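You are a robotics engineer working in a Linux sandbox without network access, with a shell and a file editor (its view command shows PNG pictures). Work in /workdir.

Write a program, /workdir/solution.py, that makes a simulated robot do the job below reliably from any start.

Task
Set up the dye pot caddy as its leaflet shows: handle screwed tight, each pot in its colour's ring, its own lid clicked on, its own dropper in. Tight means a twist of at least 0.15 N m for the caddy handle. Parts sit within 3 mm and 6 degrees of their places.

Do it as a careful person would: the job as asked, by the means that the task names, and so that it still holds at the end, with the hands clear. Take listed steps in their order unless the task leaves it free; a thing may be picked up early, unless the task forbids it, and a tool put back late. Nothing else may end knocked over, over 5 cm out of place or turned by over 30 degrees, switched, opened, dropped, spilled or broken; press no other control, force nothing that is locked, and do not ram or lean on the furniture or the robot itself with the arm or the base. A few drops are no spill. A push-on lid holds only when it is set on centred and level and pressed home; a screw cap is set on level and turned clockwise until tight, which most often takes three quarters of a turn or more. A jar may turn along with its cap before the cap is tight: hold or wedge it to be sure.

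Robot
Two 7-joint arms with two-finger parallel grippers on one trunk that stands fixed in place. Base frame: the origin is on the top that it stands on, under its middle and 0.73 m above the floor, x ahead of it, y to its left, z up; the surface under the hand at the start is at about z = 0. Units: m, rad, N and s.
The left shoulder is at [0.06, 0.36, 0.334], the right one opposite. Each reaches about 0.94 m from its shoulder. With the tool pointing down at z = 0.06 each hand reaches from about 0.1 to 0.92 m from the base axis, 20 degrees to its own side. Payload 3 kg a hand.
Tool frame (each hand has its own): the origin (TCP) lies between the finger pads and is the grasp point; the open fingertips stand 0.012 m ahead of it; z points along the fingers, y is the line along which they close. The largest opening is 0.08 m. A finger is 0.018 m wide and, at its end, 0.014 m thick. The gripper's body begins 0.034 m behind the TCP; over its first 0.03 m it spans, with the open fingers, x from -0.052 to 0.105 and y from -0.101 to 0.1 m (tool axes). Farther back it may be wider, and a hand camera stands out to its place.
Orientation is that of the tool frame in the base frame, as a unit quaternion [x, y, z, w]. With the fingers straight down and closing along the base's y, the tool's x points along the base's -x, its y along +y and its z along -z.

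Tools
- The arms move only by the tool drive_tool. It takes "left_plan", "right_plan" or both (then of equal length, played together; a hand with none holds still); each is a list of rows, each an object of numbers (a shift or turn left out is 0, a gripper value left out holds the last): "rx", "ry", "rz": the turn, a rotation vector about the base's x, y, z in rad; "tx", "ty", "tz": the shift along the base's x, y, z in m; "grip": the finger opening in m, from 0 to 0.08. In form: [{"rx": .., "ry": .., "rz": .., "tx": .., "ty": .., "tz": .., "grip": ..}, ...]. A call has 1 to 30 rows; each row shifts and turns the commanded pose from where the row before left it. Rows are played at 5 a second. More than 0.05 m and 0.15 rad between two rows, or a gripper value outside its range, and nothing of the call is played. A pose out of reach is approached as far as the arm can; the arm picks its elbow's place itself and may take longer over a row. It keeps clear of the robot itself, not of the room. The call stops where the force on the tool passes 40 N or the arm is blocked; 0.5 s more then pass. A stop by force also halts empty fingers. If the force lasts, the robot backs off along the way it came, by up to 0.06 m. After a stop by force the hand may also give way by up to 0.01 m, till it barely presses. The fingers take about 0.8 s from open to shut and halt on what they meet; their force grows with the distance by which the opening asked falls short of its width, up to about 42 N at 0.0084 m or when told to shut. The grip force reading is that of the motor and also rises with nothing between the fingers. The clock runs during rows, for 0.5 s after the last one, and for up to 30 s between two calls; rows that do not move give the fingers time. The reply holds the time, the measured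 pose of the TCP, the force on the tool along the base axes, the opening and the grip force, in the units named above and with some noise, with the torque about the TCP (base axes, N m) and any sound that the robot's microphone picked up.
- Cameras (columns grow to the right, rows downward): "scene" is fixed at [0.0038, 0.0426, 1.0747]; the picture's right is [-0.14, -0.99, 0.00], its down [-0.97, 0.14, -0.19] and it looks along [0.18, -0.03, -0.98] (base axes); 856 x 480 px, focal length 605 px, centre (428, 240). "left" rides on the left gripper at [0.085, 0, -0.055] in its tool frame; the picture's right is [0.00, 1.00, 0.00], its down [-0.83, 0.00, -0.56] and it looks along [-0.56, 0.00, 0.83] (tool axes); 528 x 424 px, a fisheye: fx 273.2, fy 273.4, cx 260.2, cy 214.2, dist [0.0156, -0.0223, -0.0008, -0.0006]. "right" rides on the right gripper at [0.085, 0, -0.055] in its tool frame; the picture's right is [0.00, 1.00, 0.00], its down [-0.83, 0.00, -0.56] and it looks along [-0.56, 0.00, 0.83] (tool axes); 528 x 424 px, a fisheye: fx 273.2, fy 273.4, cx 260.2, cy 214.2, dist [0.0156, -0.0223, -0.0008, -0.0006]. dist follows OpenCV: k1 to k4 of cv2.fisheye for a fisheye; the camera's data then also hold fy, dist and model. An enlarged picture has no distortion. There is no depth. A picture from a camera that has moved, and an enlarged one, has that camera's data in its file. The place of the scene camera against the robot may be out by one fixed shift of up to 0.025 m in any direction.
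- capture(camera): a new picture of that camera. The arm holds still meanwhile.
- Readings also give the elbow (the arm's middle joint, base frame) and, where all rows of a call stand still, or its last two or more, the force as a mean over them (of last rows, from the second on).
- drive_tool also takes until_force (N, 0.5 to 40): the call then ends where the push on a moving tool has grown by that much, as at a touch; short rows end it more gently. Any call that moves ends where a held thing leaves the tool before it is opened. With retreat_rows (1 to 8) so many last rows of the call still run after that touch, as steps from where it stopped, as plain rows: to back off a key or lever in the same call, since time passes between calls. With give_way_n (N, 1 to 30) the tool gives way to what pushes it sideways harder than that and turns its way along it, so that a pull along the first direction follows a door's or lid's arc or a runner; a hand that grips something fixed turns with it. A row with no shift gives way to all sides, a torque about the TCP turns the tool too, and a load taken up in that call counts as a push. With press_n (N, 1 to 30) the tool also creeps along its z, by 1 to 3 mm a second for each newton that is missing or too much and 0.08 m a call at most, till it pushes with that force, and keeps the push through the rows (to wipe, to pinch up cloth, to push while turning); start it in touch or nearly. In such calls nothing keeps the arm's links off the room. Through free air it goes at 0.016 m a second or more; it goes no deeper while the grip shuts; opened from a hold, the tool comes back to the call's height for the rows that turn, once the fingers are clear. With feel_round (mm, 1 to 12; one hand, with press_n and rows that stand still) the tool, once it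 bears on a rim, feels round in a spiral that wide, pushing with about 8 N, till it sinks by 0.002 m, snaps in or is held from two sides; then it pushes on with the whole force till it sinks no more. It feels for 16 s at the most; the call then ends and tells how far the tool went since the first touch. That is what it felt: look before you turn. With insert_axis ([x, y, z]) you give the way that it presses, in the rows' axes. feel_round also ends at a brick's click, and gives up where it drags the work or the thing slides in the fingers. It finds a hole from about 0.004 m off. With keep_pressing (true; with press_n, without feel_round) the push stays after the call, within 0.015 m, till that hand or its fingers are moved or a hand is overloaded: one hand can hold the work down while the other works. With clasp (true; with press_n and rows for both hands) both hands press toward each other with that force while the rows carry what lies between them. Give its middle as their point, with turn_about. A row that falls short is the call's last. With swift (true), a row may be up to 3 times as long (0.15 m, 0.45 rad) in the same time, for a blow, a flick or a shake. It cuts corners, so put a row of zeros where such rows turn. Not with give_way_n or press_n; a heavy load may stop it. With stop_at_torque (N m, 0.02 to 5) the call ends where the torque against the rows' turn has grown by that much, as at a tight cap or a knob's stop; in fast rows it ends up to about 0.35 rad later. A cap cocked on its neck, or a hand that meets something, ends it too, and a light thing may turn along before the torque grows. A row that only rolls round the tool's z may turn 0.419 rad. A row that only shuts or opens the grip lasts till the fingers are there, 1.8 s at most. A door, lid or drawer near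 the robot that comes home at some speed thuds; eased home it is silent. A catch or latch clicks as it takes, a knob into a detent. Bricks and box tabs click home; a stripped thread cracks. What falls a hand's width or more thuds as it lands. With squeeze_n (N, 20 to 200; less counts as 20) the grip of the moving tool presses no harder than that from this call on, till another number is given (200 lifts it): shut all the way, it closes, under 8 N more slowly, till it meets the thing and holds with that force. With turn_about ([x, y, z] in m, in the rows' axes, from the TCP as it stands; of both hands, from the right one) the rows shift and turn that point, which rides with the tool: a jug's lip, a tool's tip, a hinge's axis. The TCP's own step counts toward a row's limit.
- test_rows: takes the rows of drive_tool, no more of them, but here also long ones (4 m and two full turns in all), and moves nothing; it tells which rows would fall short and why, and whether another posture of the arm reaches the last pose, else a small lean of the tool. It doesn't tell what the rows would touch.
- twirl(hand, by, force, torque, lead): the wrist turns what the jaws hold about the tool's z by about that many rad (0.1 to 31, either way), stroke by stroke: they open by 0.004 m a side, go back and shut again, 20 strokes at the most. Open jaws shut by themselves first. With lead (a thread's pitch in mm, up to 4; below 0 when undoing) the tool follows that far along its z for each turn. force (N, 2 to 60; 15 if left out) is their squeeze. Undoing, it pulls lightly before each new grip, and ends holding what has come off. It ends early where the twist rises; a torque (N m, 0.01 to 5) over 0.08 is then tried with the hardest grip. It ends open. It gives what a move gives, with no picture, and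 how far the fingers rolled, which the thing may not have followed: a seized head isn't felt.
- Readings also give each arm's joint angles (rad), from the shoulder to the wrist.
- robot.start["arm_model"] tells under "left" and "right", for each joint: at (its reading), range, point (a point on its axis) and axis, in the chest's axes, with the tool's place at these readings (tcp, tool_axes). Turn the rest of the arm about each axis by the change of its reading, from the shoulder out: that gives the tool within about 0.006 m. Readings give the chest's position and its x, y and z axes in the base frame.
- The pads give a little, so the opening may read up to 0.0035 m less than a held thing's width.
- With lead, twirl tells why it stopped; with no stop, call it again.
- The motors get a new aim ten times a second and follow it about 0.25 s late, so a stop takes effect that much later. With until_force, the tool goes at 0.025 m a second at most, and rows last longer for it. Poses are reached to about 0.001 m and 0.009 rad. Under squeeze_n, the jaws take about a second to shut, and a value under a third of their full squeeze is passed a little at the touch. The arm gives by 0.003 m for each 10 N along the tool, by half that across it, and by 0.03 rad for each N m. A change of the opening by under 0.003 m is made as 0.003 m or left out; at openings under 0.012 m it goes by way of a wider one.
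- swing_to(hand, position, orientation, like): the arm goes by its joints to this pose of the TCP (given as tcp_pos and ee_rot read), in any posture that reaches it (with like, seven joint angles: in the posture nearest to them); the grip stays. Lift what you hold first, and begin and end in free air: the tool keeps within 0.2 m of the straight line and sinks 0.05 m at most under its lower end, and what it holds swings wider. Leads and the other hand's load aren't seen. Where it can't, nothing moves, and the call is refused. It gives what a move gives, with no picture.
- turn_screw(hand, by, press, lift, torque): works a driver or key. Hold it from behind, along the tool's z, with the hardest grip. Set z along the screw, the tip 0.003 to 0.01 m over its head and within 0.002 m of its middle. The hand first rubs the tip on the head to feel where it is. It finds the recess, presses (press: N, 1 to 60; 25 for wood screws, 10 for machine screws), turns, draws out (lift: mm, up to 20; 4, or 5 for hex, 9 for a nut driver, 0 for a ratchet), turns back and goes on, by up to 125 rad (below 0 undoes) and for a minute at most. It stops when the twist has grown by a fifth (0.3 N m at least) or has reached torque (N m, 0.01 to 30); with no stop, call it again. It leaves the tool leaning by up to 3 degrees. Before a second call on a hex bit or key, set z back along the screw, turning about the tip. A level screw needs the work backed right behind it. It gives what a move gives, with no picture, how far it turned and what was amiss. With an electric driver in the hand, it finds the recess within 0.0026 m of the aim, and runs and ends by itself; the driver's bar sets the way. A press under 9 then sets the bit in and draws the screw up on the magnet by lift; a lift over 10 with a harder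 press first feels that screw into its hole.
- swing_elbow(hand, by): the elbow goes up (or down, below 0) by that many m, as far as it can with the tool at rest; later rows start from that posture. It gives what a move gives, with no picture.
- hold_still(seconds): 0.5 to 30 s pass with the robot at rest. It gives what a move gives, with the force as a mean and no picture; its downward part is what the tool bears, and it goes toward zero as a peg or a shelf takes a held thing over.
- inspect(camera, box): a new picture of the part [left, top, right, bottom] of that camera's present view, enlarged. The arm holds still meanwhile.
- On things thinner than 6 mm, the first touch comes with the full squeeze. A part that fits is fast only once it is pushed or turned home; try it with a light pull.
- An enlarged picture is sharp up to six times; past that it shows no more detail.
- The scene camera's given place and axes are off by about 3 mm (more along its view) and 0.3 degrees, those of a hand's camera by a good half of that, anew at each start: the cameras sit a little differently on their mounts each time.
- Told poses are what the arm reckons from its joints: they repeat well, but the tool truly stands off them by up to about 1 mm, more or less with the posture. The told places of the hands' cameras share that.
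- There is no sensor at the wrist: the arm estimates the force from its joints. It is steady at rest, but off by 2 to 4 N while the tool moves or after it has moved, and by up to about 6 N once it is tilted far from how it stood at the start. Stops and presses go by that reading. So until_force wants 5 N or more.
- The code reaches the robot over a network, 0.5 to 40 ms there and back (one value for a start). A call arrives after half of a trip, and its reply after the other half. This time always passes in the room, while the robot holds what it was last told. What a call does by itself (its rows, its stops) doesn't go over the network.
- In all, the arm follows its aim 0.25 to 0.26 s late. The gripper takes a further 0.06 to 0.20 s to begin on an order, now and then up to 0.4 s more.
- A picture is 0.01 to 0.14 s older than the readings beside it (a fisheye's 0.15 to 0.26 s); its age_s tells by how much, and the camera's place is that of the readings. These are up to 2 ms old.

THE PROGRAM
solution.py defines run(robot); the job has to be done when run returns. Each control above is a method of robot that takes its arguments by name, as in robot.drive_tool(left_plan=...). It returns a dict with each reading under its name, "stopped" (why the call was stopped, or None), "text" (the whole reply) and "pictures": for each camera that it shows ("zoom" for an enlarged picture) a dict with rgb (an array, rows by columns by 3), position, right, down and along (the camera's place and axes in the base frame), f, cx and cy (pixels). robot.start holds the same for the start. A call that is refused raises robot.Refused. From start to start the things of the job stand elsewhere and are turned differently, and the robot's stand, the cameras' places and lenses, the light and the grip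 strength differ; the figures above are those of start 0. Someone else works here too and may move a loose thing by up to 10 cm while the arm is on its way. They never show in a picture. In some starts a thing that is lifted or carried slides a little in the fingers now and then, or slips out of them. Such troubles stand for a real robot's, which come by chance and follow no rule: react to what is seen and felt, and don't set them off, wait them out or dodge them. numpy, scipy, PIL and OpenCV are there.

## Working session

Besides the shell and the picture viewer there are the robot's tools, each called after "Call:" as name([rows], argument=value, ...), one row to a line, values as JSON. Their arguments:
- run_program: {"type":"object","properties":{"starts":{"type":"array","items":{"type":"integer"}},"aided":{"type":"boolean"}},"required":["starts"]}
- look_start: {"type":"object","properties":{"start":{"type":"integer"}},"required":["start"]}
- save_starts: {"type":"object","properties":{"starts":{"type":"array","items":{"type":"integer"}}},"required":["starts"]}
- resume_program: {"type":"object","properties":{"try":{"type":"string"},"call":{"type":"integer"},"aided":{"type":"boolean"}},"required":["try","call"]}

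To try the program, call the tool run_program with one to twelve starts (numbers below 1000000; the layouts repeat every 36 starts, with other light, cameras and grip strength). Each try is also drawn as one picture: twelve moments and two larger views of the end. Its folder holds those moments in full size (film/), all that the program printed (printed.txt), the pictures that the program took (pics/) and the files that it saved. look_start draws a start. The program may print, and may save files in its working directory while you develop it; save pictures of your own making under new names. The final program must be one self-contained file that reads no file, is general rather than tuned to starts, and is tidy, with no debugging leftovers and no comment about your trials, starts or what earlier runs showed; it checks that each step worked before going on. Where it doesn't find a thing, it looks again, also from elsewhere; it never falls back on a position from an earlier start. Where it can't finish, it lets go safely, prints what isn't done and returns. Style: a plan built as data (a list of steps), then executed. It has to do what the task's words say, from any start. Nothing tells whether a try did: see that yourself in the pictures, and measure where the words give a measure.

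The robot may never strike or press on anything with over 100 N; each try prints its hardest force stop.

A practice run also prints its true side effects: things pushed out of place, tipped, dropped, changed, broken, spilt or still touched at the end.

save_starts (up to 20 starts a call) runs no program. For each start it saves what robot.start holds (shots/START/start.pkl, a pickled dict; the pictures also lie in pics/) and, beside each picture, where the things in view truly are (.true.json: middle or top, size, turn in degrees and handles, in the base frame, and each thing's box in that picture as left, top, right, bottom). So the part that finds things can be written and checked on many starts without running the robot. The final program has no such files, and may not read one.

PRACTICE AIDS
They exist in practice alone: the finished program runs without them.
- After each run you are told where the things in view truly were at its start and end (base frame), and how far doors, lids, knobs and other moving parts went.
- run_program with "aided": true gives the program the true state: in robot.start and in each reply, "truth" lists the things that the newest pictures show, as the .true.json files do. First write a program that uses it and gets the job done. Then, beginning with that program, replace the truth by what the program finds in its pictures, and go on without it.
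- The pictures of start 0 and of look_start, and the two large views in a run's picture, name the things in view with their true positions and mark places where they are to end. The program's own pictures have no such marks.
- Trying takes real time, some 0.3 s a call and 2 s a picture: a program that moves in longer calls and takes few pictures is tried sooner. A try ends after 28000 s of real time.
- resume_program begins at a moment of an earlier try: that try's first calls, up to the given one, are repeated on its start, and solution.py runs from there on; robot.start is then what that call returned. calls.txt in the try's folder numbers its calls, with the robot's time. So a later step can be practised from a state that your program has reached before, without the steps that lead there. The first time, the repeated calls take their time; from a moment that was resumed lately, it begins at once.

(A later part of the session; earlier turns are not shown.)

```bash
cd /workdir; sed -n 330,600p dev/parts/70_job.py; cat dev/parts/80_plan.py; cat dev/tail.py
```

```text
                continue
            hold = Hold(part, grasp, pinched(picks[0].path[-1], part), [])
            for end in itertools.islice(filter(None, (self.placing(hand, hold, place) for place in places)), 1):
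                extra = grasp.penalty + end[0].cost + .3 * (hand != self.hand)
                found += [replace(pick, cost=pick.cost + extra, grasp=grasp) for pick in picks]
        return found

    def moves(self, part):
        """What could be taken next on a part's way home, and where to: the part, or else one that is in its way."""
        for station in itertools.islice(self.stations(part), 3 if part.lying else 2):
            yield part, *station
        middle = part.middle(part.pose) * [1, 1, 0]
        others = [one for one in self.world.parts if one.kind in ('pot', 'lid') and one is not part and not one.home
                  and one.pose is not None and length(one.pose[:3, 3] - middle) < .18]
        for other in sorted(others, key=lambda one: length(one.pose[:3, 3] - middle) - one.spec.height):
            yield other, *next(itertools.islice(self.stations(other, middle), 1, None))

    def next_move(self, part):
        """The part to take next, the stances for it, and the spots where it is put down unless it goes home."""
        for self.daring in (0., DARING)[part.astray:]:
            for number, (taken, places, steepest) in enumerate(self.moves(part)):
                options = self.ways_to(taken, places, steepest)
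                if options:
                    self.daring += .001     # in the fingers it will not sit quite as planned
                    return taken, options, places if number else []
        self.failed.clear()
        raise Blocked(f'the {part} cannot be taken so that it fits its place')

    # Handling

    def reach(self, part, stance, look):
        """Bring the open fingers from the look-out round a part. Tells whether it lies as was thought."""
        def path():
            moved, point = part.pose @ np.linalg.inv(planned), stance.path[-1, :3, 3]
            return pose_of(placed(moved, point), about_z(heading(moved[:, 0]))) @ pose_of(-point) @ stance.path

        arms, planned = self.arms, part.pose
        if look and self.look_at(part, either_way=True) > .015:
            return False
        self.fresh, self.way_out = False, path()[0]
        self.glide(path()[2], .001)
        for _ in range(2):
            if arms.miss(self.hand, path()[-1]) > .003:
                arms.feel(self.hand, path()[-1], 9)
        if arms.miss(self.hand, path()[-1]) > .003:
            raise Trouble(f'the fingers met something on the way to the {part}')
        if look and self.look_at(part) > .008:
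            return False
        self.glide(path()[-1], .0015)
        return True

    def take(self, part, options):
        """Try to pick a part up."""
        stance = self.take_stance(options)
        if stance is None:
            return
        self.check_surroundings()
        self.failed.append(stance)
        astray, part.astray = part.astray, True     # unless the following goes well
        if self.reach(part, stance, look=not astray):
            pose = pinched(self.tool, part)
            self.arms.grip(self.hand, 0, squeeze_n=part.spec.squeeze)
            if abs(self.arms.gap(self.hand) - stance.grasp.width) > .004:
                raise Trouble(f'the fingers did not close on the {part}')
            self.hold = Hold(part, stance.grasp, pose, [] if astray else [part.pose])
            part.pose = None
        part.astray = False
        self.failed.pop()
        self.back_out()
        if self.hold:
            self.look_in_hand()

    def tool_for(self, place):
        """The tool's pose, turned no more than needed, that sets the held part on a place."""
        now = self.tool @ self.hold.pose
        return pose_of(place[:3, 3], turn_onto(now[:3, 2], place[:3, 2]) @ now[:3, :3]) @ np.linalg.inv(self.hold.pose)

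    def height_over(self, place):
        return (self.tool @ self.hold.pose)[2, 3] - place[2, 3]

    def lower(self, place, entry):
        """Bring the held part over a place, then down by feel; entry is how high over it the first touch can be."""
        self.fresh, self.way_out = False, shifted(self.tool_for(place), UP * self.height_over(place))
        self.glide(self.way_out, .006)
        if self.hold.part.spec.tube:    # its pale tip stands out best just above the colour of the lid
            self.glide(shifted(self.tool_for(place), UP * (entry + .014)))
            self.look_in_hand()
        self.glide(shifted(self.tool_for(place), UP * (entry + .009)), .0008)
        self.arms.feel(self.hand, shifted(self.tool_for(place), UP * -.006), 7)
        self.check_hold()

    def let_go(self):
        """Open the fingers and draw them off the part."""
        self.hold = None
        self.arms.ease(self.hand)
        self.way_out = way_off(self.tool)
        self.arms.grip(self.hand, self.opening)
        self.back_out()

    def put_down(self, places):
        """Set the held part on one of these places on the table."""
        part = self.hold.part
        for place in places:
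            if self.take_stance(self.placing(self.hand, self.hold, place)):
                self.check_surroundings()
                self.look_in_hand()
                self.lower(place, BLOCK_TOP if part.spec.tube and not lies(place) else .002)
                if self.height_over(place) > .004:
                    self.arms.feel(self.hand, shifted(self.tool_for(place), UP * -.006), 10)
                if self.height_over(place) < .012:
                    part.pose, part.astray = place, part.kind == 'lid' and lies(place)
                    return self.let_go()
                self.back_out()
        raise Blocked(f'there is no room to put the {part} down')

    def put_back(self):
        self.fresh = True
        further = (place for places, _ in itertools.islice(self.stations(self.hold.part), 1, None) for place in places)
        self.put_down(itertools.chain(self.hold.origin, further))

    def fetch(self, part):
        """Get a part into a hand that can bring it home, by way of free spots where that is needed."""
        for _ in range(12):
            if part.pose is None:
                raise Trouble(f'the {part} is not in sight')
            taken, options, spots = self.next_move(part)
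            self.take(taken, options)
            if self.hold and not spots:
                return
            if self.hold:
                self.put_down(spots)
                self.failed.clear()
                if taken.astray:
                    self.survey()
        raise Blocked(f'the {part} cannot be taken so that it fits its place')

    def seat(self, part, place, feel_round):
        """Push the held part home and tell whether it is: by its depth, or by the click of a lid."""
        def home():
            self.check_hold()
            if part.kind == 'lid':
                return (any('snap' in sound for sound in self.arms.heard)
                        or self.arms.push(self.hand) > 22 and self.height_over(place) < .001)
            return self.height_over(place) < min(depth / 2, .007)

        depth = part.spec.entry - part.spec.seat
        self.arms.heard.clear()
        self.lower(place, depth)
        if part.spec.tube and self.height_over(place) > depth - .02:
            return False
        pushes = (18, 27) if part.kind == 'lid' else (7,)
        for force in pushes:
            if not home():
                self.arms.press(self.hand, force)
        if feel_round and not part.spec.tube and not home():
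            self.arms.press(self.hand, pushes[0], feel_round=4)
        return home()

    def free_turn(self, room, way):
        """How far the wrist can turn the tool, clockwise (way = -1) or back (way = 1)."""
        sign = way if self.hand == 'left' else -way
        joints = self.arms.joints(self.hand) + np.outer(np.arange(.1, 5, .1) * sign, np.eye(7)[6])
        free = (room.of_arm(joints) > .008) & (joints[:, 6] > LOWEST[6] + .3) & (joints[:, 6] < HIGHEST[6] - .3)
        return .1 * np.cumprod(free).sum()

    def stroke(self, knob, angle, step, twist=TWIST):
        """Grip the knob, press on it and turn it clockwise. Tells whether the twist ended the turn."""
        arms, spec = self.arms, self.world.handle.spec
        self.glide(tool_pose(knob, heading(self.tool[:, 1]) - np.pi / 2, 0), .001)
        arms.grip(self.hand, 0, squeeze_n=spec.squeeze)
        if abs(arms.gap(self.hand) - spec.width) > .004:
            raise Trouble('the fingers did not close on the handle')
        arms.press(self.hand, 12)
        before = self.tool
        stopped = arms.roll(self.hand, -angle, step, press_n=12, stop_at_torque=twist)
        self.turned += (turn_between(self.tool, before)[2] + .5) % (2 * np.pi) - .5
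        arms.ease(self.hand)
        return 'torque' in (stopped or '')

    # The steps

    def start(self):
        self.raise_hands()
        self.survey()

    def fit_part(self, part):
        if part.home:
            return
        if not self.hold:
            self.fetch(part)
        for attempt in range(3):
            if not self.take_stance(self.placing(self.hand, self.hold, self.world.place_of(part))):
                raise Blocked(f'the arm cannot bring the {part} to its place')
            self.check_surroundings()
            self.look_in_hand()
            if self.seat(part, self.look_at_place(part), feel_round=attempt > 0):
                part.home = True
                self.failed.clear()
                self.let_go()
                if part.kind != 'handle':
                    self.check_home(part)
                return
            self.back_out()
        raise Trouble(f'the {part} does not go home')

    def tighten(self):
        """Screw the handle down, stroke by stroke, till the full twist comes at once, again and again."""
        arms, handle = self.arms, self.world.handle
        self.fit_part(handle)
        handle.pose = self.world.place_of(handle)
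        grasp = grasps(handle)[0]
        stance = self.take_stance([replace(one, cost=one.cost + .3 * (hand != self.hand), grasp=grasp)
                                   for hand in HANDS for one in self.picking(handle, hand, grasp)])
        if not stance:
            raise Blocked('no arm reaches the handle on the caddy')
        self.look_at_caddy()
        knob = placed(self.world.place_of(handle), UP * (handle.spec.grip - .003))
        self.way_out = pose_of(knob + UP * APPROACH, stance.path[-1, :3, :3])
        self.glide(shifted(self.way_out, UP * -.04), .001)
        arms.feel(self.hand, shifted(self.way_out, UP * -APPROACH), 9)
        room, stops, cocked = self.room(self.hand, .05, [handle]), 0, 0
        while stops < (2 if self.turned > THREAD else 6):       # the twist is only estimated: early stops count less
            arms.grip(self.hand, .05)
            if not stops or self.free_turn(room, -1) < 1:
                arms.roll(self.hand, self.free_turn(room, 1), .4)
            self.way_out = shifted(self.tool, UP * APPROACH)
            if self.turned > 2 * THREAD:
                handle.home, self.turned = False, 0.
                raise Trouble('the handle turns and turns without getting tight')
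            before, left = self.turned, THREAD - 1.2 - self.turned
            angle, step = (1., .06) if stops else (left, .25) if left > .5 else (2.8, .1)
            stopped = self.stroke(knob, min(angle, self.free_turn(room, -1), 4.5), step)
            stops = stopped * (1 + stops * (self.turned < before + .5))
            if stops == 4 and self.turned < THREAD / 2 and cocked < 2:      # cocked on its thread: undo it
                arms.roll(self.hand, min(self.turned + .5, self.free_turn(room, 1)), .2)
                stops, cocked, self.turned = 0, cocked + 1, 0.
        arms.grip(self.hand, .05)
        arms.roll(self.hand, NIP, .1)
        self.stroke(knob, NIP, .03, 3 * TWIST)      # takes up what the wrist undoes as it springs back from a stop
        arms.grip(self.hand, .05)
        self.way_out = shifted(self.tool, UP * APPROACH)
        self.back_out()
        self.look_at_caddy()

    def withdraw(self):
        """Back out of wherever the hand is, and empty it."""
        if not self.hold:
            self.arms.grip(self.hand, max(self.arms.gap(self.hand), self.opening))
        self.back_out()
        if self.hold:
            self.put_back()

    def recover(self, thorough):
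        self.withdraw()
        self.survey(thorough)

    def finish(self):
        self.withdraw()
        for hand in (self.hand, other_than(self.hand)):
            self.travel(hand, PARKED)


# ---------------------------------------------------------------------------------------- the plan

@dataclass(eq=False)
class Step:
    stage: int          # the stages are taken in their order; within one, the order is free
    words: str
    action: object
    failures: int = 0
    done: bool = False


def plan_for(job):
    """The leaflet's steps."""
    world = job.world
    plan = [Step(0, 'look over the table', job.start),
            Step(1, 'stand the handle on its stud', partial(job.fit_part, world.handle)),
            Step(2, 'screw the handle tight', job.tighten)]
    for stage, kind, words in ((3, 'pot', 'set the {} in its ring'), (4, 'lid', 'click the {} on'),
                               (5, 'dropper', 'put the {} in')):
        plan += [Step(stage, words.format(part), partial(job.fit_part, part))
                 for part in world.parts if part.kind == kind]
    return plan


def execute(job, plan):
    """Take the steps till all are done or one keeps failing. After trouble, everything is looked at anew."""
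    upset = False
    while not all(step.done for step in plan):
        step = min((step for step in plan if not step.done), key=lambda step: (step.stage, step.failures // 2))
        if step.failures == ATTEMPTS:
            return
        try:
            if upset and step.stage:
                job.recover(thorough=step.failures > 1)
            step.action()
            step.done, upset = True, False
        except MISHAPS as trouble:
            print(f'{step.words}: {trouble}')
            step.failures, upset = step.failures + 1, True


def run(robot):
    job = Job(robot)
    plan = plan_for(job)
    execute(job, plan)
    try:
        job.finish()
    except MISHAPS as trouble:
        print('The hands are not parked:', trouble)
    for step in plan:
        if not step.done:
            print('NOT DONE:', step.words)
    if all(step.done for step in plan):
        print('The caddy is set up.')


# ---- debug harness (not part of the final program)
import time as _time, traceback as _tb, pickle as _pk
np.set_printoptions(precision=4, suppress=True, linewidth=200)
_L = open('log.txt', 'w'); _S = {'n': 0, 'truth': [], 'job': None}
def _log(*a):
    job = _S['job']; sc = _S.pop('scores', None)
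    print('%4d %6.1f' % (_S['n'], job.arms.now['time'] if job else 0), *a, *(['score', *sc] if sc else []), file=_L, flush=True)
def _true(kind, point):
    name = {'handle': 'caddy handle', 'pot': 'dye pot', 'lid': 'pot lid', 'dropper': 'dropper', 'caddy': 'pot caddy'}[kind]
    c = [t for t in _S['truth'] if t['name'] == name]
    if not c: return ''
    t = min(c, key=lambda t: length(np.array(t['centre']) - point))
    return 'ERR %s tilt %s' % (((point - t['centre']) * 1e3).round(1), t.get('tilt')) + (' yaw %s' % t.get('yaw') if kind == 'caddy' else '')
def _mid(part, pose): return placed(pose, UP * part.spec.height / 2)
_call = Arms.call
def _c(self, name, **k):
    try: r = _call(self, name, **k)
    except Trouble as e:
        _log('   REFUSED', str(e)[:200]); raise
    _S['n'] += 1
    if r.get('truth'): _S['truth'] = r['truth']
    h = k.get('hand') or k.get('camera') or ('left' if 'left_plan' in k else 'right')
    o = {a: b for a, b in k.items() if not a.endswith('_plan') and a not in ('hand', 'position', 'orientation', 'like', 'camera', 'insert_axis')}
    if name in ('drive_tool', 'swing_to', 'twirl'):
        rows = k.get(h + '_plan', [])
        d = np.sum([[x.get(a, 0) for a in ('tx', 'ty', 'tz', 'rx', 'ry', 'rz')] for x in rows], 0) if rows else ''
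        _log('   ', name[:5], h[0], d if name != 'swing_to' else 'dq %.2f' % np.abs(self.joints(h) - k['like']).max(), o or '', '-> p', self.tool(h)[:3, 3], 'F', np.round(r[h + '_force'], 0),
             'gap', r[h + '_finger_gap'], 'STOP: ' + r['stopped'] if r['stopped'] else '', 'HEARD ' + str(r['heard']) if r.get('heard') else '',
             'tq %s' % r[h + '_wrist_torque'] if 'stop_at_torque' in k else '')
    elif name != 'hold_still': _log('   ', name, h[0], o or '', 'SHORT ' + r[h + ' hand would fall short'] if r.get(h + ' hand would fall short') else '')
    return r
Arms.call = _c
def _wrap(name, before=None, after=None):
    f = getattr(Job, name)
    def g(self, *a, **k):
        _S['job'] = self; t0 = _time.process_time()
        if before: _log(name, before(self, *a))
        try: r = f(self, *a, **k)
        except Exception as e:
            if not getattr(e, 'seen', 0): _log(name, 'TROUBLE', e if isinstance(e, Trouble) else _tb.format_exc())
            e.seen = 1; raise
        if after: _log(name, after(self, r, *a), 'cpu %.1f' % (_time.process_time() - t0) if _time.process_time() - t0 > 4 else '')
        return r
    setattr(Job, name, g)
def _state(job):
    W = job.world
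    return {'parts': [(p.pose, p.home) for p in W.parts], 'caddy': W.caddy, 'leaflet': W.leaflet, 'block': W.block, 'others': list(W.others), 'hand': job.hand, 'turned': job.turned}
def _world(job):
    W = job.world
    _pk.dump(_state(job), open('world%03d.pkl' % _S['n'], 'wb'))
    return ' '.join('%s:%s' % (p.colour[0] + p.kind[0].upper(), 'H' if p.home else None if p.pose is None else str(_mid(p, p.pose)[:2].round(3)) + 'L' * int(p.lying)) for p in W.parts) + ' caddy %s %.1f' % (W.caddy[:2, 3], heading(W.caddy[:, 0]) / DEG)
def _tilt(T): return 'yaw %.0f tilt %.0f roll %.0f' % (heading(T[:, 1]) / DEG - 90, np.arctan2(T[2, 0], -T[2, 2]) / DEG, np.arcsin(T[2, 1]) / DEG)
def _inhand(s):
    d = s.hold.pose; o = _S['ih']; g = UP * s.hold.part.spec.grip
    return 'by %s swing %.1f lean %.1f %s' % ((placed(d - o, g) * 1e3).round(1), (np.arctan2(d[0, 2], -d[2, 2]) - np.arctan2(o[0, 2], -o[2, 2])) / DEG, lean_of(s.tool @ d) / DEG, _true(s.hold.part.kind, _mid(s.hold.part, s.tool @ d)))
_wrap('start'); _wrap('finish', lambda s: '==========')
_wrap('survey', None, lambda s, r, *a: _world(s))
_wrap('fit_part', lambda s, p: (_world(s), '========== %s' % p)[1], lambda s, r, p: 'done')
_wrap('tighten', lambda s: '==========', lambda s, r: 'turned %.1f' % s.turned)
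_wrap('recover', lambda s, *a: '!!!!!!')
_wrap('check_surroundings'); _wrap('travel'); _wrap('glide')
_wrap('take', lambda s, p, o: '%s %d options' % (p, len(o)), lambda s, r, p, o: bool(s.hold))
_wrap('put_down', lambda s, p: '%s lean %.0f' % (p[0][:3, 3], lean_of(p[0]) / DEG) if isinstance(p, list) and p else 'back')
_wrap('take_stance', None, lambda s, r, o: '%s %s cost %.2f q %s' % (r.hand, _tilt(r.path[-1]), r.cost, r.joints.round(2)) if r else 'NONE of %d' % len(o))
_wrap('look_at', None, lambda s, r, p, *a: '%s moved %.1f %s' % (p, r * 1e3, _true(p.kind, _mid(p, p.pose))))
_wrap('look_in_hand', None, lambda s, r: _inhand(s))
_lih = Job.look_in_hand
def _lih2(s): _S['ih'] = s.hold.pose; return _lih(s)
Job.look_in_hand = _lih2
_wrap('look_at_caddy', None, lambda s, r, *a: '%s %.1f %s' % (s.world.caddy[:3, 3], heading(s.world.caddy[:, 0]) / DEG, _true('caddy', s.world.caddy[:3, 3] + [0, 0, .019])))
_wrap('check_home', None, lambda s, r, p: '%s' % (_true(p.kind, _mid(p, s.world.place_of(p)))))
_wrap('seat', None, lambda s, r, p, place: '%s height %.1f mm, off %s' % (r, s.height_over(place) * 1e3, (((s.tool @ s.hold.pose)[:2, 3] - place[:2, 3]) * 1e3).round(1)))
_run = run
def run(robot):
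    try: _run(robot)
    except Exception:
        _log(_tb.format_exc()); print(_tb.format_exc()[-600:])
    _log('END cpu %.0f' % _time.process_time())
_P = []; _picture = Arms.picture
def _pic(self, hand, of=None):
    p = _picture(self, hand, of); job = _S['job']; W = job.world
    by = [f.name for f in _tb.extract_stack() if f.name in ('look_closely', 'look_round', 'check_surroundings', 'look_at', 'look_in_hand', 'look_at_caddy', 'check_home')][-1]
    _P.append(dict(_state(job), n=_S['n'], hand=hand, tool=p.tool, gap=p.gap, white=self.cameras[hand][1], eye=self.cameras[hand][2], by=by,
                   held=W.parts.index(job.hold.part) if job.hold else None, in_hand=job.hold and job.hold.pose, truth=_S['truth']))
    _pk.dump(_P, open('pics.pkl', 'wb'))
    return p
Arms.picture = _pic
_agreement = agreement
def agreement(picture, model, pose, slack):
    r = _agreement(picture, model, pose, slack)
    if picture.dist is None: _S.setdefault('scores', []).append('%.2f' % r)
    return r
_trace = World.trace
def _tr(self, pictures, close, part, point):
    w, pose = _trace(self, pictures, close, part, point); _S.pop('scores', None)
    _log('trace', part, point.round(3), len(close), 'w %.2f lean %.0f' % (w, lean_of(pose) / DEG), _mid(part, pose).round(3), _true(part.kind, _mid(part, pose)), ' '.join('%d/%d' % (a * 100, b * 100) for a, b in getattr(self, 'debug', [])))
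    return w, pose
World.trace = _tr
_wrap('hunt', None, lambda s, r, p, *a: '%s %s' % (p, 'HOME' if p.home else 'LOST' if p.pose is None else 'astray' if p.astray else 'as read'))
```

```bash
cd /workdir; grep -n -i "dropper" runs/042_start377/log.txt | head -40; ls runs/042_start377/pics | grep png | tail -40; cat /tmp/syn_a.txt | tail -70; ps aux | grep python | head
```

```text
476: 366  514.2 fit_part ========== red dropper
477: 366  514.2 take red dropper 381 options
488: 376  530.0 look_at red dropper moved 0.7   score 0.96
492: 379  534.9 look_at red dropper moved 0.8   score 0.67
518: 396  553.1 fit_part ========== yellow dropper
519: 396  553.1 take yellow dropper 249 options
525: 401  559.7 look_at yellow dropper moved 0.4   score 0.95
529: 404  564.5 look_at yellow dropper moved 0.3   score 0.53
555: 421  584.0 fit_part ========== green dropper
556: 421  584.0 take green dropper 541 options
562: 426  589.7 look_at green dropper moved 1.3   score 0.95
566: 429  594.6 look_at green dropper moved 0.7   score 0.97
591: 445  611.5 fit_part ========== blue dropper
592: 445  611.5 take blue dropper 819 options
598: 450  620.0 look_at blue dropper moved 2.0   score 0.93
603: 454  626.0 look_at blue dropper moved 0.4   score 0.94
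399_left.png
400_zoom.png
401_zoom.png
409_zoom.png
419_right.png
420_zoom.png
423_zoom.png
426_zoom.png
431_right.png
432_zoom.png
433_zoom.png
435_zoom.png
440_zoom.png
445_right.png
446_zoom.png
449_zoom.png
452_zoom.png
457_right.png
458_zoom.png
459_zoom.png
461_zoom.png
466_zoom.png
471_right.png
472_zoom.png
475_zoom.png
478_zoom.png
482_right.png
483_zoom.png
484_zoom.png
486_zoom.png
491_zoom.png
496_right.png
497_zoom.png
501_zoom.png
504_zoom.png
508_right.png
509_zoom.png
510_zoom.png
512_zoom.png
517_zoom.png
100 r+45R12,r-0 r+30 r+10 r+10 l+10 r+30,r+20 r-10 r+10 l-10 l+0 l+0 l-0 l-0 | swings 64 short 0 way 52 worst 2.5 t 53
101 r+35R18,NONE,r-0 r+10 l-10 l+20 l+10 l-10 r-10 r+20 r+10 r+0 r+0 r+0 r-10 | swings 69 short 0 way 52 worst 2.5 t 63
102 r+0R18,r-25,r-0 r-10 r-10 r+10 r+10 l-10 l-10 l-20 l-10 l+0 l+0 l+0 l+0 | swings 68 short 0 way 50 worst 4.5 t 150
103 r+45,r+0 r+10 r-10 r-10 l-10 l-10 l+50,l+10 l-10 r-10 r+0 r-0 r+0 r-10 | swings 66 short 0 way 49 worst 4.4 t 64
104 r+45,r+0 r-10 r-20 l+45 l+10 r-10 r-20 l-10 l-10 l+0 l+0 l+0 l-10 | swings 62 short 0 way 53 worst 3.1 t 39
105 r+35,r+0 r-10 r-10 l+45 r-10 r-20 r-10 r-10 r-10 l-0 l-0 l-0 l-0 | swings 63 short 0 way 49 worst 5.0 t 40
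106 l-0R-30,r+35,l-0 l+10 l+10 l-10 r+20 r-20 r-10 r+10 l+20 l-0 l+0 l+0 l+0 | swings 73 short 0 way 55 worst 3.8 t 62
107 r+25R12,r+0 l+10 l-20 l-20 r+10 l-10 l-10 l-10 l+10 l-0 l+0 l-0 l-0 | swings 69 short 0 way 53 worst 2.6 t 47
108 lid:l+0,l+12R-18,r-25,l+0 l-10 l+10 r+10 r+10 l-20 r+20,l-10 l-10 l-10 l+10 l+10 r+0 r+20 | swings 90 short 0 way 74 worst 3.9 t 130
109 r+35R-12,NONE,r-0 r-10 l-10 l-10 r+10 r-10 l+10 r-20 r-10 r-0 r-0 r+0 r-0 | swings 69 short 0 way 58 worst 2.3 t 71
110 r+45,r+0 r-10 r-10 l-10 r-10 r-10 r+20 r+20 r+40,r-10 r+0 r-0 r+0 r+0 | swings 64 short 0 way 53 worst 2.4 t 55
111 r+45R12,l-0 r+10 r-10 l-20 l+10 l+10 r+10 r+0,l-0 [blue lid [ 0.24 -0.48]: [] the blue lid cannot be taken so that it fits its place] l+0 l-0 l+0 l-10 | swings 73 short 0 way 59 worst 6.1 t 82
112 r+45,l-0 l-10 r+40,r+0 r-10 r+10 l-10 r+10 r-10 l-10 l-0 l+0 l-0 l-10 | swings 68 short 0 way 62 worst 2.7 t 66
113 r+35,l-0 l-20 r+10 r+10 l-10 l-10 r-10 l-20 r-10 r+0 r-10 r-0 r-10 | swings 75 short 0 way 62 worst 2.8 t 44
114 l-25R-12,l-0 l-20 l-30 r-10 l-10 r-10 r-10 r-20 r-10 r+0 l+0 l-0 l-10 | swings 70 short 0 way 58 worst 2.8 t 52
115 r+35R-12,r+0 r+40 r-20 l+10 r+10 l-10,r+10 r+20 l+20 r-20 r+0 r-10 r-10 l-10 | swings 74 short 0 way 61 worst 3.5 t 69
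116 r+45,r+0 l-10 l+40 l+20 r-10 r-10 r-10 r-10 r-10 r-10 l-0 l-0 l+0 | swings 67 short 0 way 54 worst 2.9 t 40
117 r+25,r+0 r-10 l+10 r-20 l-0 l-10 l+10 l+50,r-10 r-10 l-0 l+0 l+0 l-0 | swings 76 short 0 way 60 worst 3.4 t 60
118 l+35,r+0 l+20 l-10 r-10 r-10 r-20 l-10 l+30,r-0 r-10 l+10 l+10 l+45 l+20 | swings 90 short 0 way 75 worst 4.7 t 78
119 r+45R-12,r+0 l-10 r+10 r+10 l-10 l-10 r+50,r-10 r+10 l-20 l+0 l+0 l+0 l-0 | swings 81 short 0 way 60 worst 5.2 t 46
120 l+0R-12,r+35R12,l-10 r+10 l-10 l+10 l+10 r+10 r-10 l-20 l-10 l-0 l+0 l+0 l+0 | swings 80 short 0 way 66 worst 3.9 t 43
121 r-25R18,r-0 r+10 r-10 r-30 l+10 l-10 l-10 l+0 l-10 l-0 l+10 l-0 l+20 | swings 68 short 0 way 48 worst 3.6 t 37
122 r-25,NONE,NONE,NONE,l-10 r+10 r+10 r-30 r+10 l-10 l-10 r-10 r-10 r-0 r-0 r+0 r-0 | swings 67 short 0 way 54 worst 2.3 t 42
123 r-25R18,NONE,r+0 r+10 l-10 r-20 l+10 l-10 l-30,l-10 l+0,r+10 r+10 r-10 r+0 r+0 l+20 | swings 82 short 0 way 62 worst 3.3 t 55
agent    14500  0.0  0.0   4320  2640 ?        S    19:55   0:00 grep python
```

```bash
cd /workdir; sed -n 518,556p runs/042_start377/log.txt | cut -c1-190; python - <<'E'
from PIL import Image
import glob
d='runs/042_start377/pics/'
fs=['461_zoom.png','466_zoom.png','486_zoom.png','491_zoom.png','512_zoom.png','517_zoom.png']
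ims=[Image.open(d+f).resize((380,380)) for f in fs]
W=Image.new('RGB',(380*3,760))
for i,im in enumerate(ims): W.paste(im,((i//2)*380,(i%2)*380))
W.save('/tmp/v377.png')
E
```

```text
 396  553.1 fit_part ========== yellow dropper
 396  553.1 take yellow dropper 249 options
 397  558.7     swing r dq 0.02  -> p [0.3173 0.4074 0.1698] F [-1.  0. -0.] gap 0.0403   
 398  558.7     test_rows r  
 398  558.7 take_stance right yaw 90 tilt -10 roll 0 cost 1.44 q [ 1.15  0.96  0.15  1.05 -0.08  0.97 -0.31] 
 400  559.7     capture r  
 401  559.7     inspect r {'box': [200, 121, 320, 241]} 
 401  559.7 look_at yellow dropper moved 0.4   score 0.95
 402  561.3     drive r [-0.0002 -0.0004 -0.0362 -0.0012  0.     -0.    ]  -> p [0.3171 0.4066 0.1339] F [0. 2. 1.] gap 0.0403   
 403  564.5     drive r [ 0.0002  0.0003 -0.0439 -0.0012  0.     -0.    ] {'until_force': 9} -> p [0.3172 0.4066 0.09  ] F [0. 1. 1.] gap 0.0403   
 404  564.5     inspect r {'box': [181, 238, 339, 396]} 
 404  564.5 look_at yellow dropper moved 0.3   score 0.53
 405  565.8     drive r [0 0 0 0 0 0] {'squeeze_n': 20} -> p [0.3172 0.4066 0.09  ] F [-0.  1.  1.] gap 0.0203   
 406  567.5     drive r [ 0.0001  0.0003  0.08   -0.0012  0.     -0.    ]  -> p [0.3171 0.4072 0.1698] F [-1.  1.  2.] gap 0.0203   
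 407  567.5     inspect r {'box': [138, 151, 383, 396]} 
 407  567.5 look_in_hand by [0.3 0.  0.1] swing 1.7 lean 1.7   score 0.72 0.57 0.29 0.29 0.28 0.25 0.11 0.58
 407  567.5 take True 
 408  570.1     swing r dq 0.04  -> p [0.3226 0.2814 0.485 ] F [ 1.  2. -1.] gap 0.0203   
 409  572.8     swing r dq 0.01  -> p [ 0.2677 -0.0771  0.1952] F [0. 0. 1.] gap 0.0203   
 410  572.8     test_rows r  
 410  572.8 take_stance right yaw -208 tilt -8 roll 0 cost 0.46 q [ 0.64 -0.35  0.28  2.82  0.36  0.72 -2.04] 
 412  573.8     capture r  
 413  573.8     inspect r {'box': [140, 154, 381, 395]} 
 413  573.8 look_in_hand by [-0.   0.1 -0.3] swing -0.8 lean 0.9   score 0.88 0.89 0.60 0.56 0.38 0.27 0.32 0.76
 414  573.8     inspect r {'box': [196, 68, 324, 195]} 
 414  573.8 look_at_caddy [ 0.2271 -0.0112  0.0006] -102.5   score 0.96
 415  575.3     drive r [ 0.0012  0.0001 -0.017   0.0067  0.0149 -0.    ]  -> p [ 0.2693 -0.0762  0.1775] F [0. 2. 2.] gap 0.0203   
 416  575.3     inspect r {'box': [139, 153, 383, 396]} 
 416  575.3 look_in_hand by [0.4 0.1 0.1] swing 0.5 lean 0.4   score 0.88 0.89 0.68 0.52 0.32 0.27 0.34 0.77
 417  576.8     drive r [-0.0005 -0.0002 -0.004  -0.0039 -0.0061 -0.    ]  -> p [ 0.2687 -0.0765  0.1737] F [1. 1. 1.] gap 0.0203   
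 418  581.1     drive r [ 0.0001  0.0001 -0.0752 -0.0039 -0.0061 -0.    ] {'until_force': 7} -> p [ 0.2689 -0.0767  0.1046] F [ 0. -0.  2.] gap 0.0203 STOP: stopped in row 19 (right hand): t
 418  581.1 seat True height 0.1 mm, off [ 0.3 -0.3] 
 419  582.2     drive r [0 0 0 0 0 0]  -> p [ 0.2689 -0.0767  0.1044] F [ 0. -0.  2.] gap 0.0403   
 420  584.0     drive r [0.     0.     0.0802 0.     0.     0.    ]  -> p [ 0.2686 -0.0769  0.1845] F [-0.  0.  1.] gap 0.0403   
 421  584.0     inspect r {'box': [178, 71, 342, 235]} 
 421  584.0 check_home   score 0.96 0.85
 421  584.0 fit_part done 
 421  584.0 fit_part ========== green dropper
 421  584.0 take green dropper 541 options
```

View /tmp/v377.png

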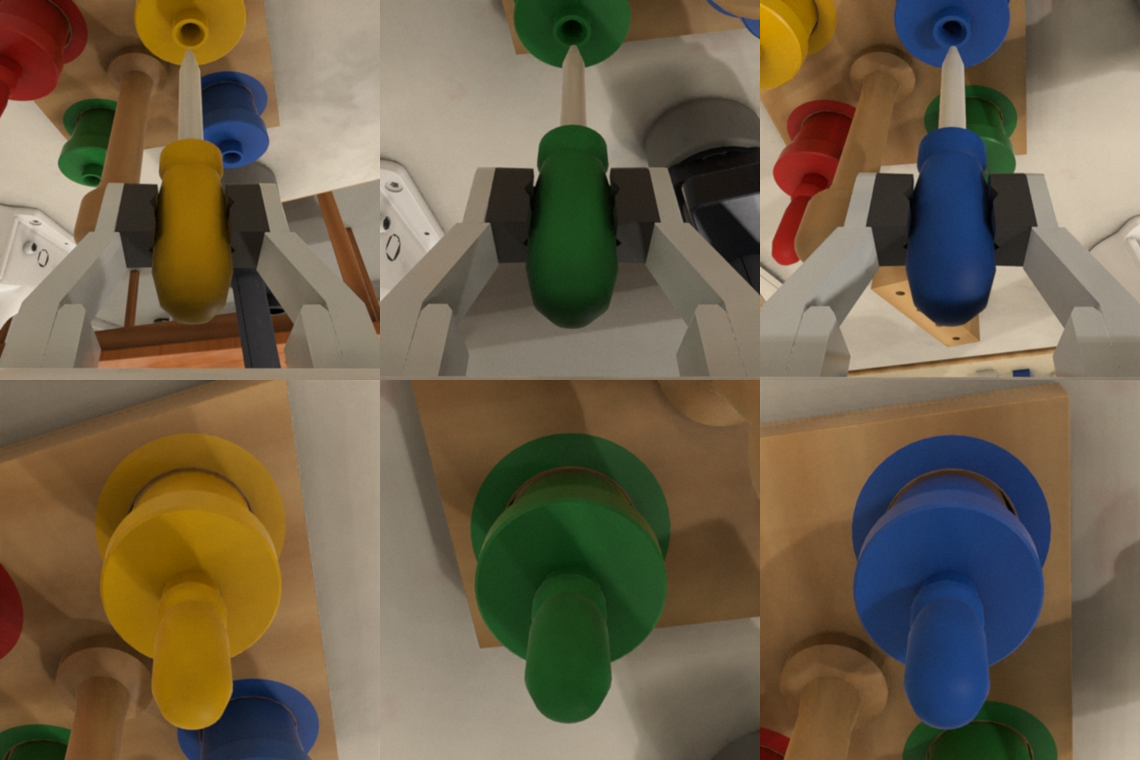

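```bash
cd /workdir; grep -l "does not take the posture" runs/0{38,41,42}_*/log.txt; grep -n -B7 -A3 "does not take the posture" runs/042_start372/log.txt | cut -c1-170 | head -70; grep -n "swing_to" runs/042_start372/calls.txt | sed -n 1,3p | cut -c1-400
```

```text
runs/038_start350/log.txt
runs/038_start351/log.txt
runs/038_start355/log.txt
runs/038_start357/log.txt
runs/038_start359/log.txt
runs/041_start362/log.txt
runs/041_start363/log.txt
runs/041_start371/log.txt
runs/042_start372/log.txt
runs/042_start374/log.txt
runs/042_start382/log.txt
31-  35   64.0    REFUSED swing_to was refused: it found no way there; nothing moved
32-  36   65.4     swing r dq 0.00  -> p [ 0.2305 -0.1081  0.1884] F [ 0. -1. -3.] gap 0.0343   
33-  36   65.4    REFUSED swing_to was refused: it found no way there; nothing moved
34-  37   66.8     swing r dq 0.03  -> p [ 0.339  -0.045   0.1948] F [ 0. -0.  0.] gap 0.0343   
35-  37   66.8    REFUSED swing_to was refused: it found no way there; nothing moved
36-  38   68.2     swing r dq 0.05  -> p [ 0.3651 -0.1011  0.1502] F [-1. -1. -2.] gap 0.0343   
37-  38   68.2    REFUSED swing_to was refused: it found no way there; nothing moved
38:  38   68.2 travel TROUBLE the arm does not take the posture asked for
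39-  39   70.9     swing r dq 0.02  -> p [ 0.2144 -0.1078  0.0782] F [-0. -2. -2.] gap 0.0343   
40-  40   72.4     swing r dq 0.01  -> p [ 0.1421 -0.1668  0.0922] F [ 1. -1. -1.] gap 0.0343   
41-  41   72.4     test_rows r  
--
244- 210  335.3 look_in_hand by [0. 0. 0.] swing 0.0 lean 0.0   score 0.89 0.88 0.56 0.38 0.34 0.30 0.26 0.89
245- 210  335.3 take True 
246- 211  338.0     swing l dq 0.16  -> p [ 0.5031 -0.0435  0.3189] F [0. 0. 1.] gap 0.0497   
247- 212  339.2     swing l dq 0.22  -> p [0.4318 0.0511 0.1947] F [-2. -1.  1.] gap 0.0497   
248- 213  340.3     swing l dq 0.22  -> p [0.4321 0.0509 0.1949] F [-2. -0.  2.] gap 0.0497   
249- 214  341.5     swing l dq 0.22  -> p [0.4321 0.0509 0.1949] F [-2. -0.  2.] gap 0.0497   
250- 215  342.6     swing l dq 0.22  -> p [0.4321 0.0509 0.1949] F [-2. -0.  2.] gap 0.0497   
251: 215  342.6 travel TROUBLE the arm does not take the posture asked for
252- 216  343.9     swing l dq 0.32  -> p [0.4321 0.0509 0.1949] F [-2. -0.  2.] gap 0.0497   
253- 217  345.1     swing l dq 0.32  -> p [0.4321 0.0509 0.195 ] F [-2. -0.  2.] gap 0.0497   
254- 218  346.4     swing l dq 0.32  -> p [0.4321 0.0509 0.1949] F [-2. -0.  2.] gap 0.0497   
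255- 219  347.7     swing l dq 0.32  -> p [0.4321 0.0509 0.1949] F [-2. -0.  2.] gap 0.0497   
256: 219  347.7 travel TROUBLE the arm does not take the posture asked for
257- 220  349.0     swing l dq 0.39  -> p [0.432  0.0511 0.195 ] F [-0.  1.  1.] gap 0.0497   
258- 221  350.4     swing l dq 0.39  -> p [0.4321 0.0509 0.1952] F [-0.  1.  1.] gap 0.0497   
259- 222  351.8     swing l dq 0.39  -> p [0.4321 0.0509 0.1951] F [-0.  1.  1.] gap 0.0497   
260- 223  353.2     swing l dq 0.39  -> p [0.4321 0.0509 0.1951] F [-0.  1.  1.] gap 0.0497   
261: 223  353.2 travel TROUBLE the arm does not take the posture asked for
262- 224  355.3     swing l dq 0.83  -> p [0.4321 0.0512 0.1948] F [-1. -1.  1.] gap 0.0497   
263- 225  357.3     swing l dq 0.83  -> p [0.4322 0.0512 0.1949] F [-1. -1.  1.] gap 0.0497   
264- 226  359.4     swing l dq 0.83  -> p [0.4322 0.0512 0.1949] F [-1. -1.  1.] gap 0.0497   
265- 227  361.4     swing l dq 0.83  -> p [0.4322 0.0512 0.1949] F [-1. -0.  1.] gap 0.0497   
266: 227  361.4 travel TROUBLE the arm does not take the posture asked for
267- 227  361.4 take_stance NONE of 18 
268- 227  361.4 fit_part TROUBLE the arm cannot bring the red pot to its place
269- 227  361.4 recover !!!!!!
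5:5 9.0 s swing_to
6:6 12.0 s swing_to
7:7 13.4 s swing_to
```

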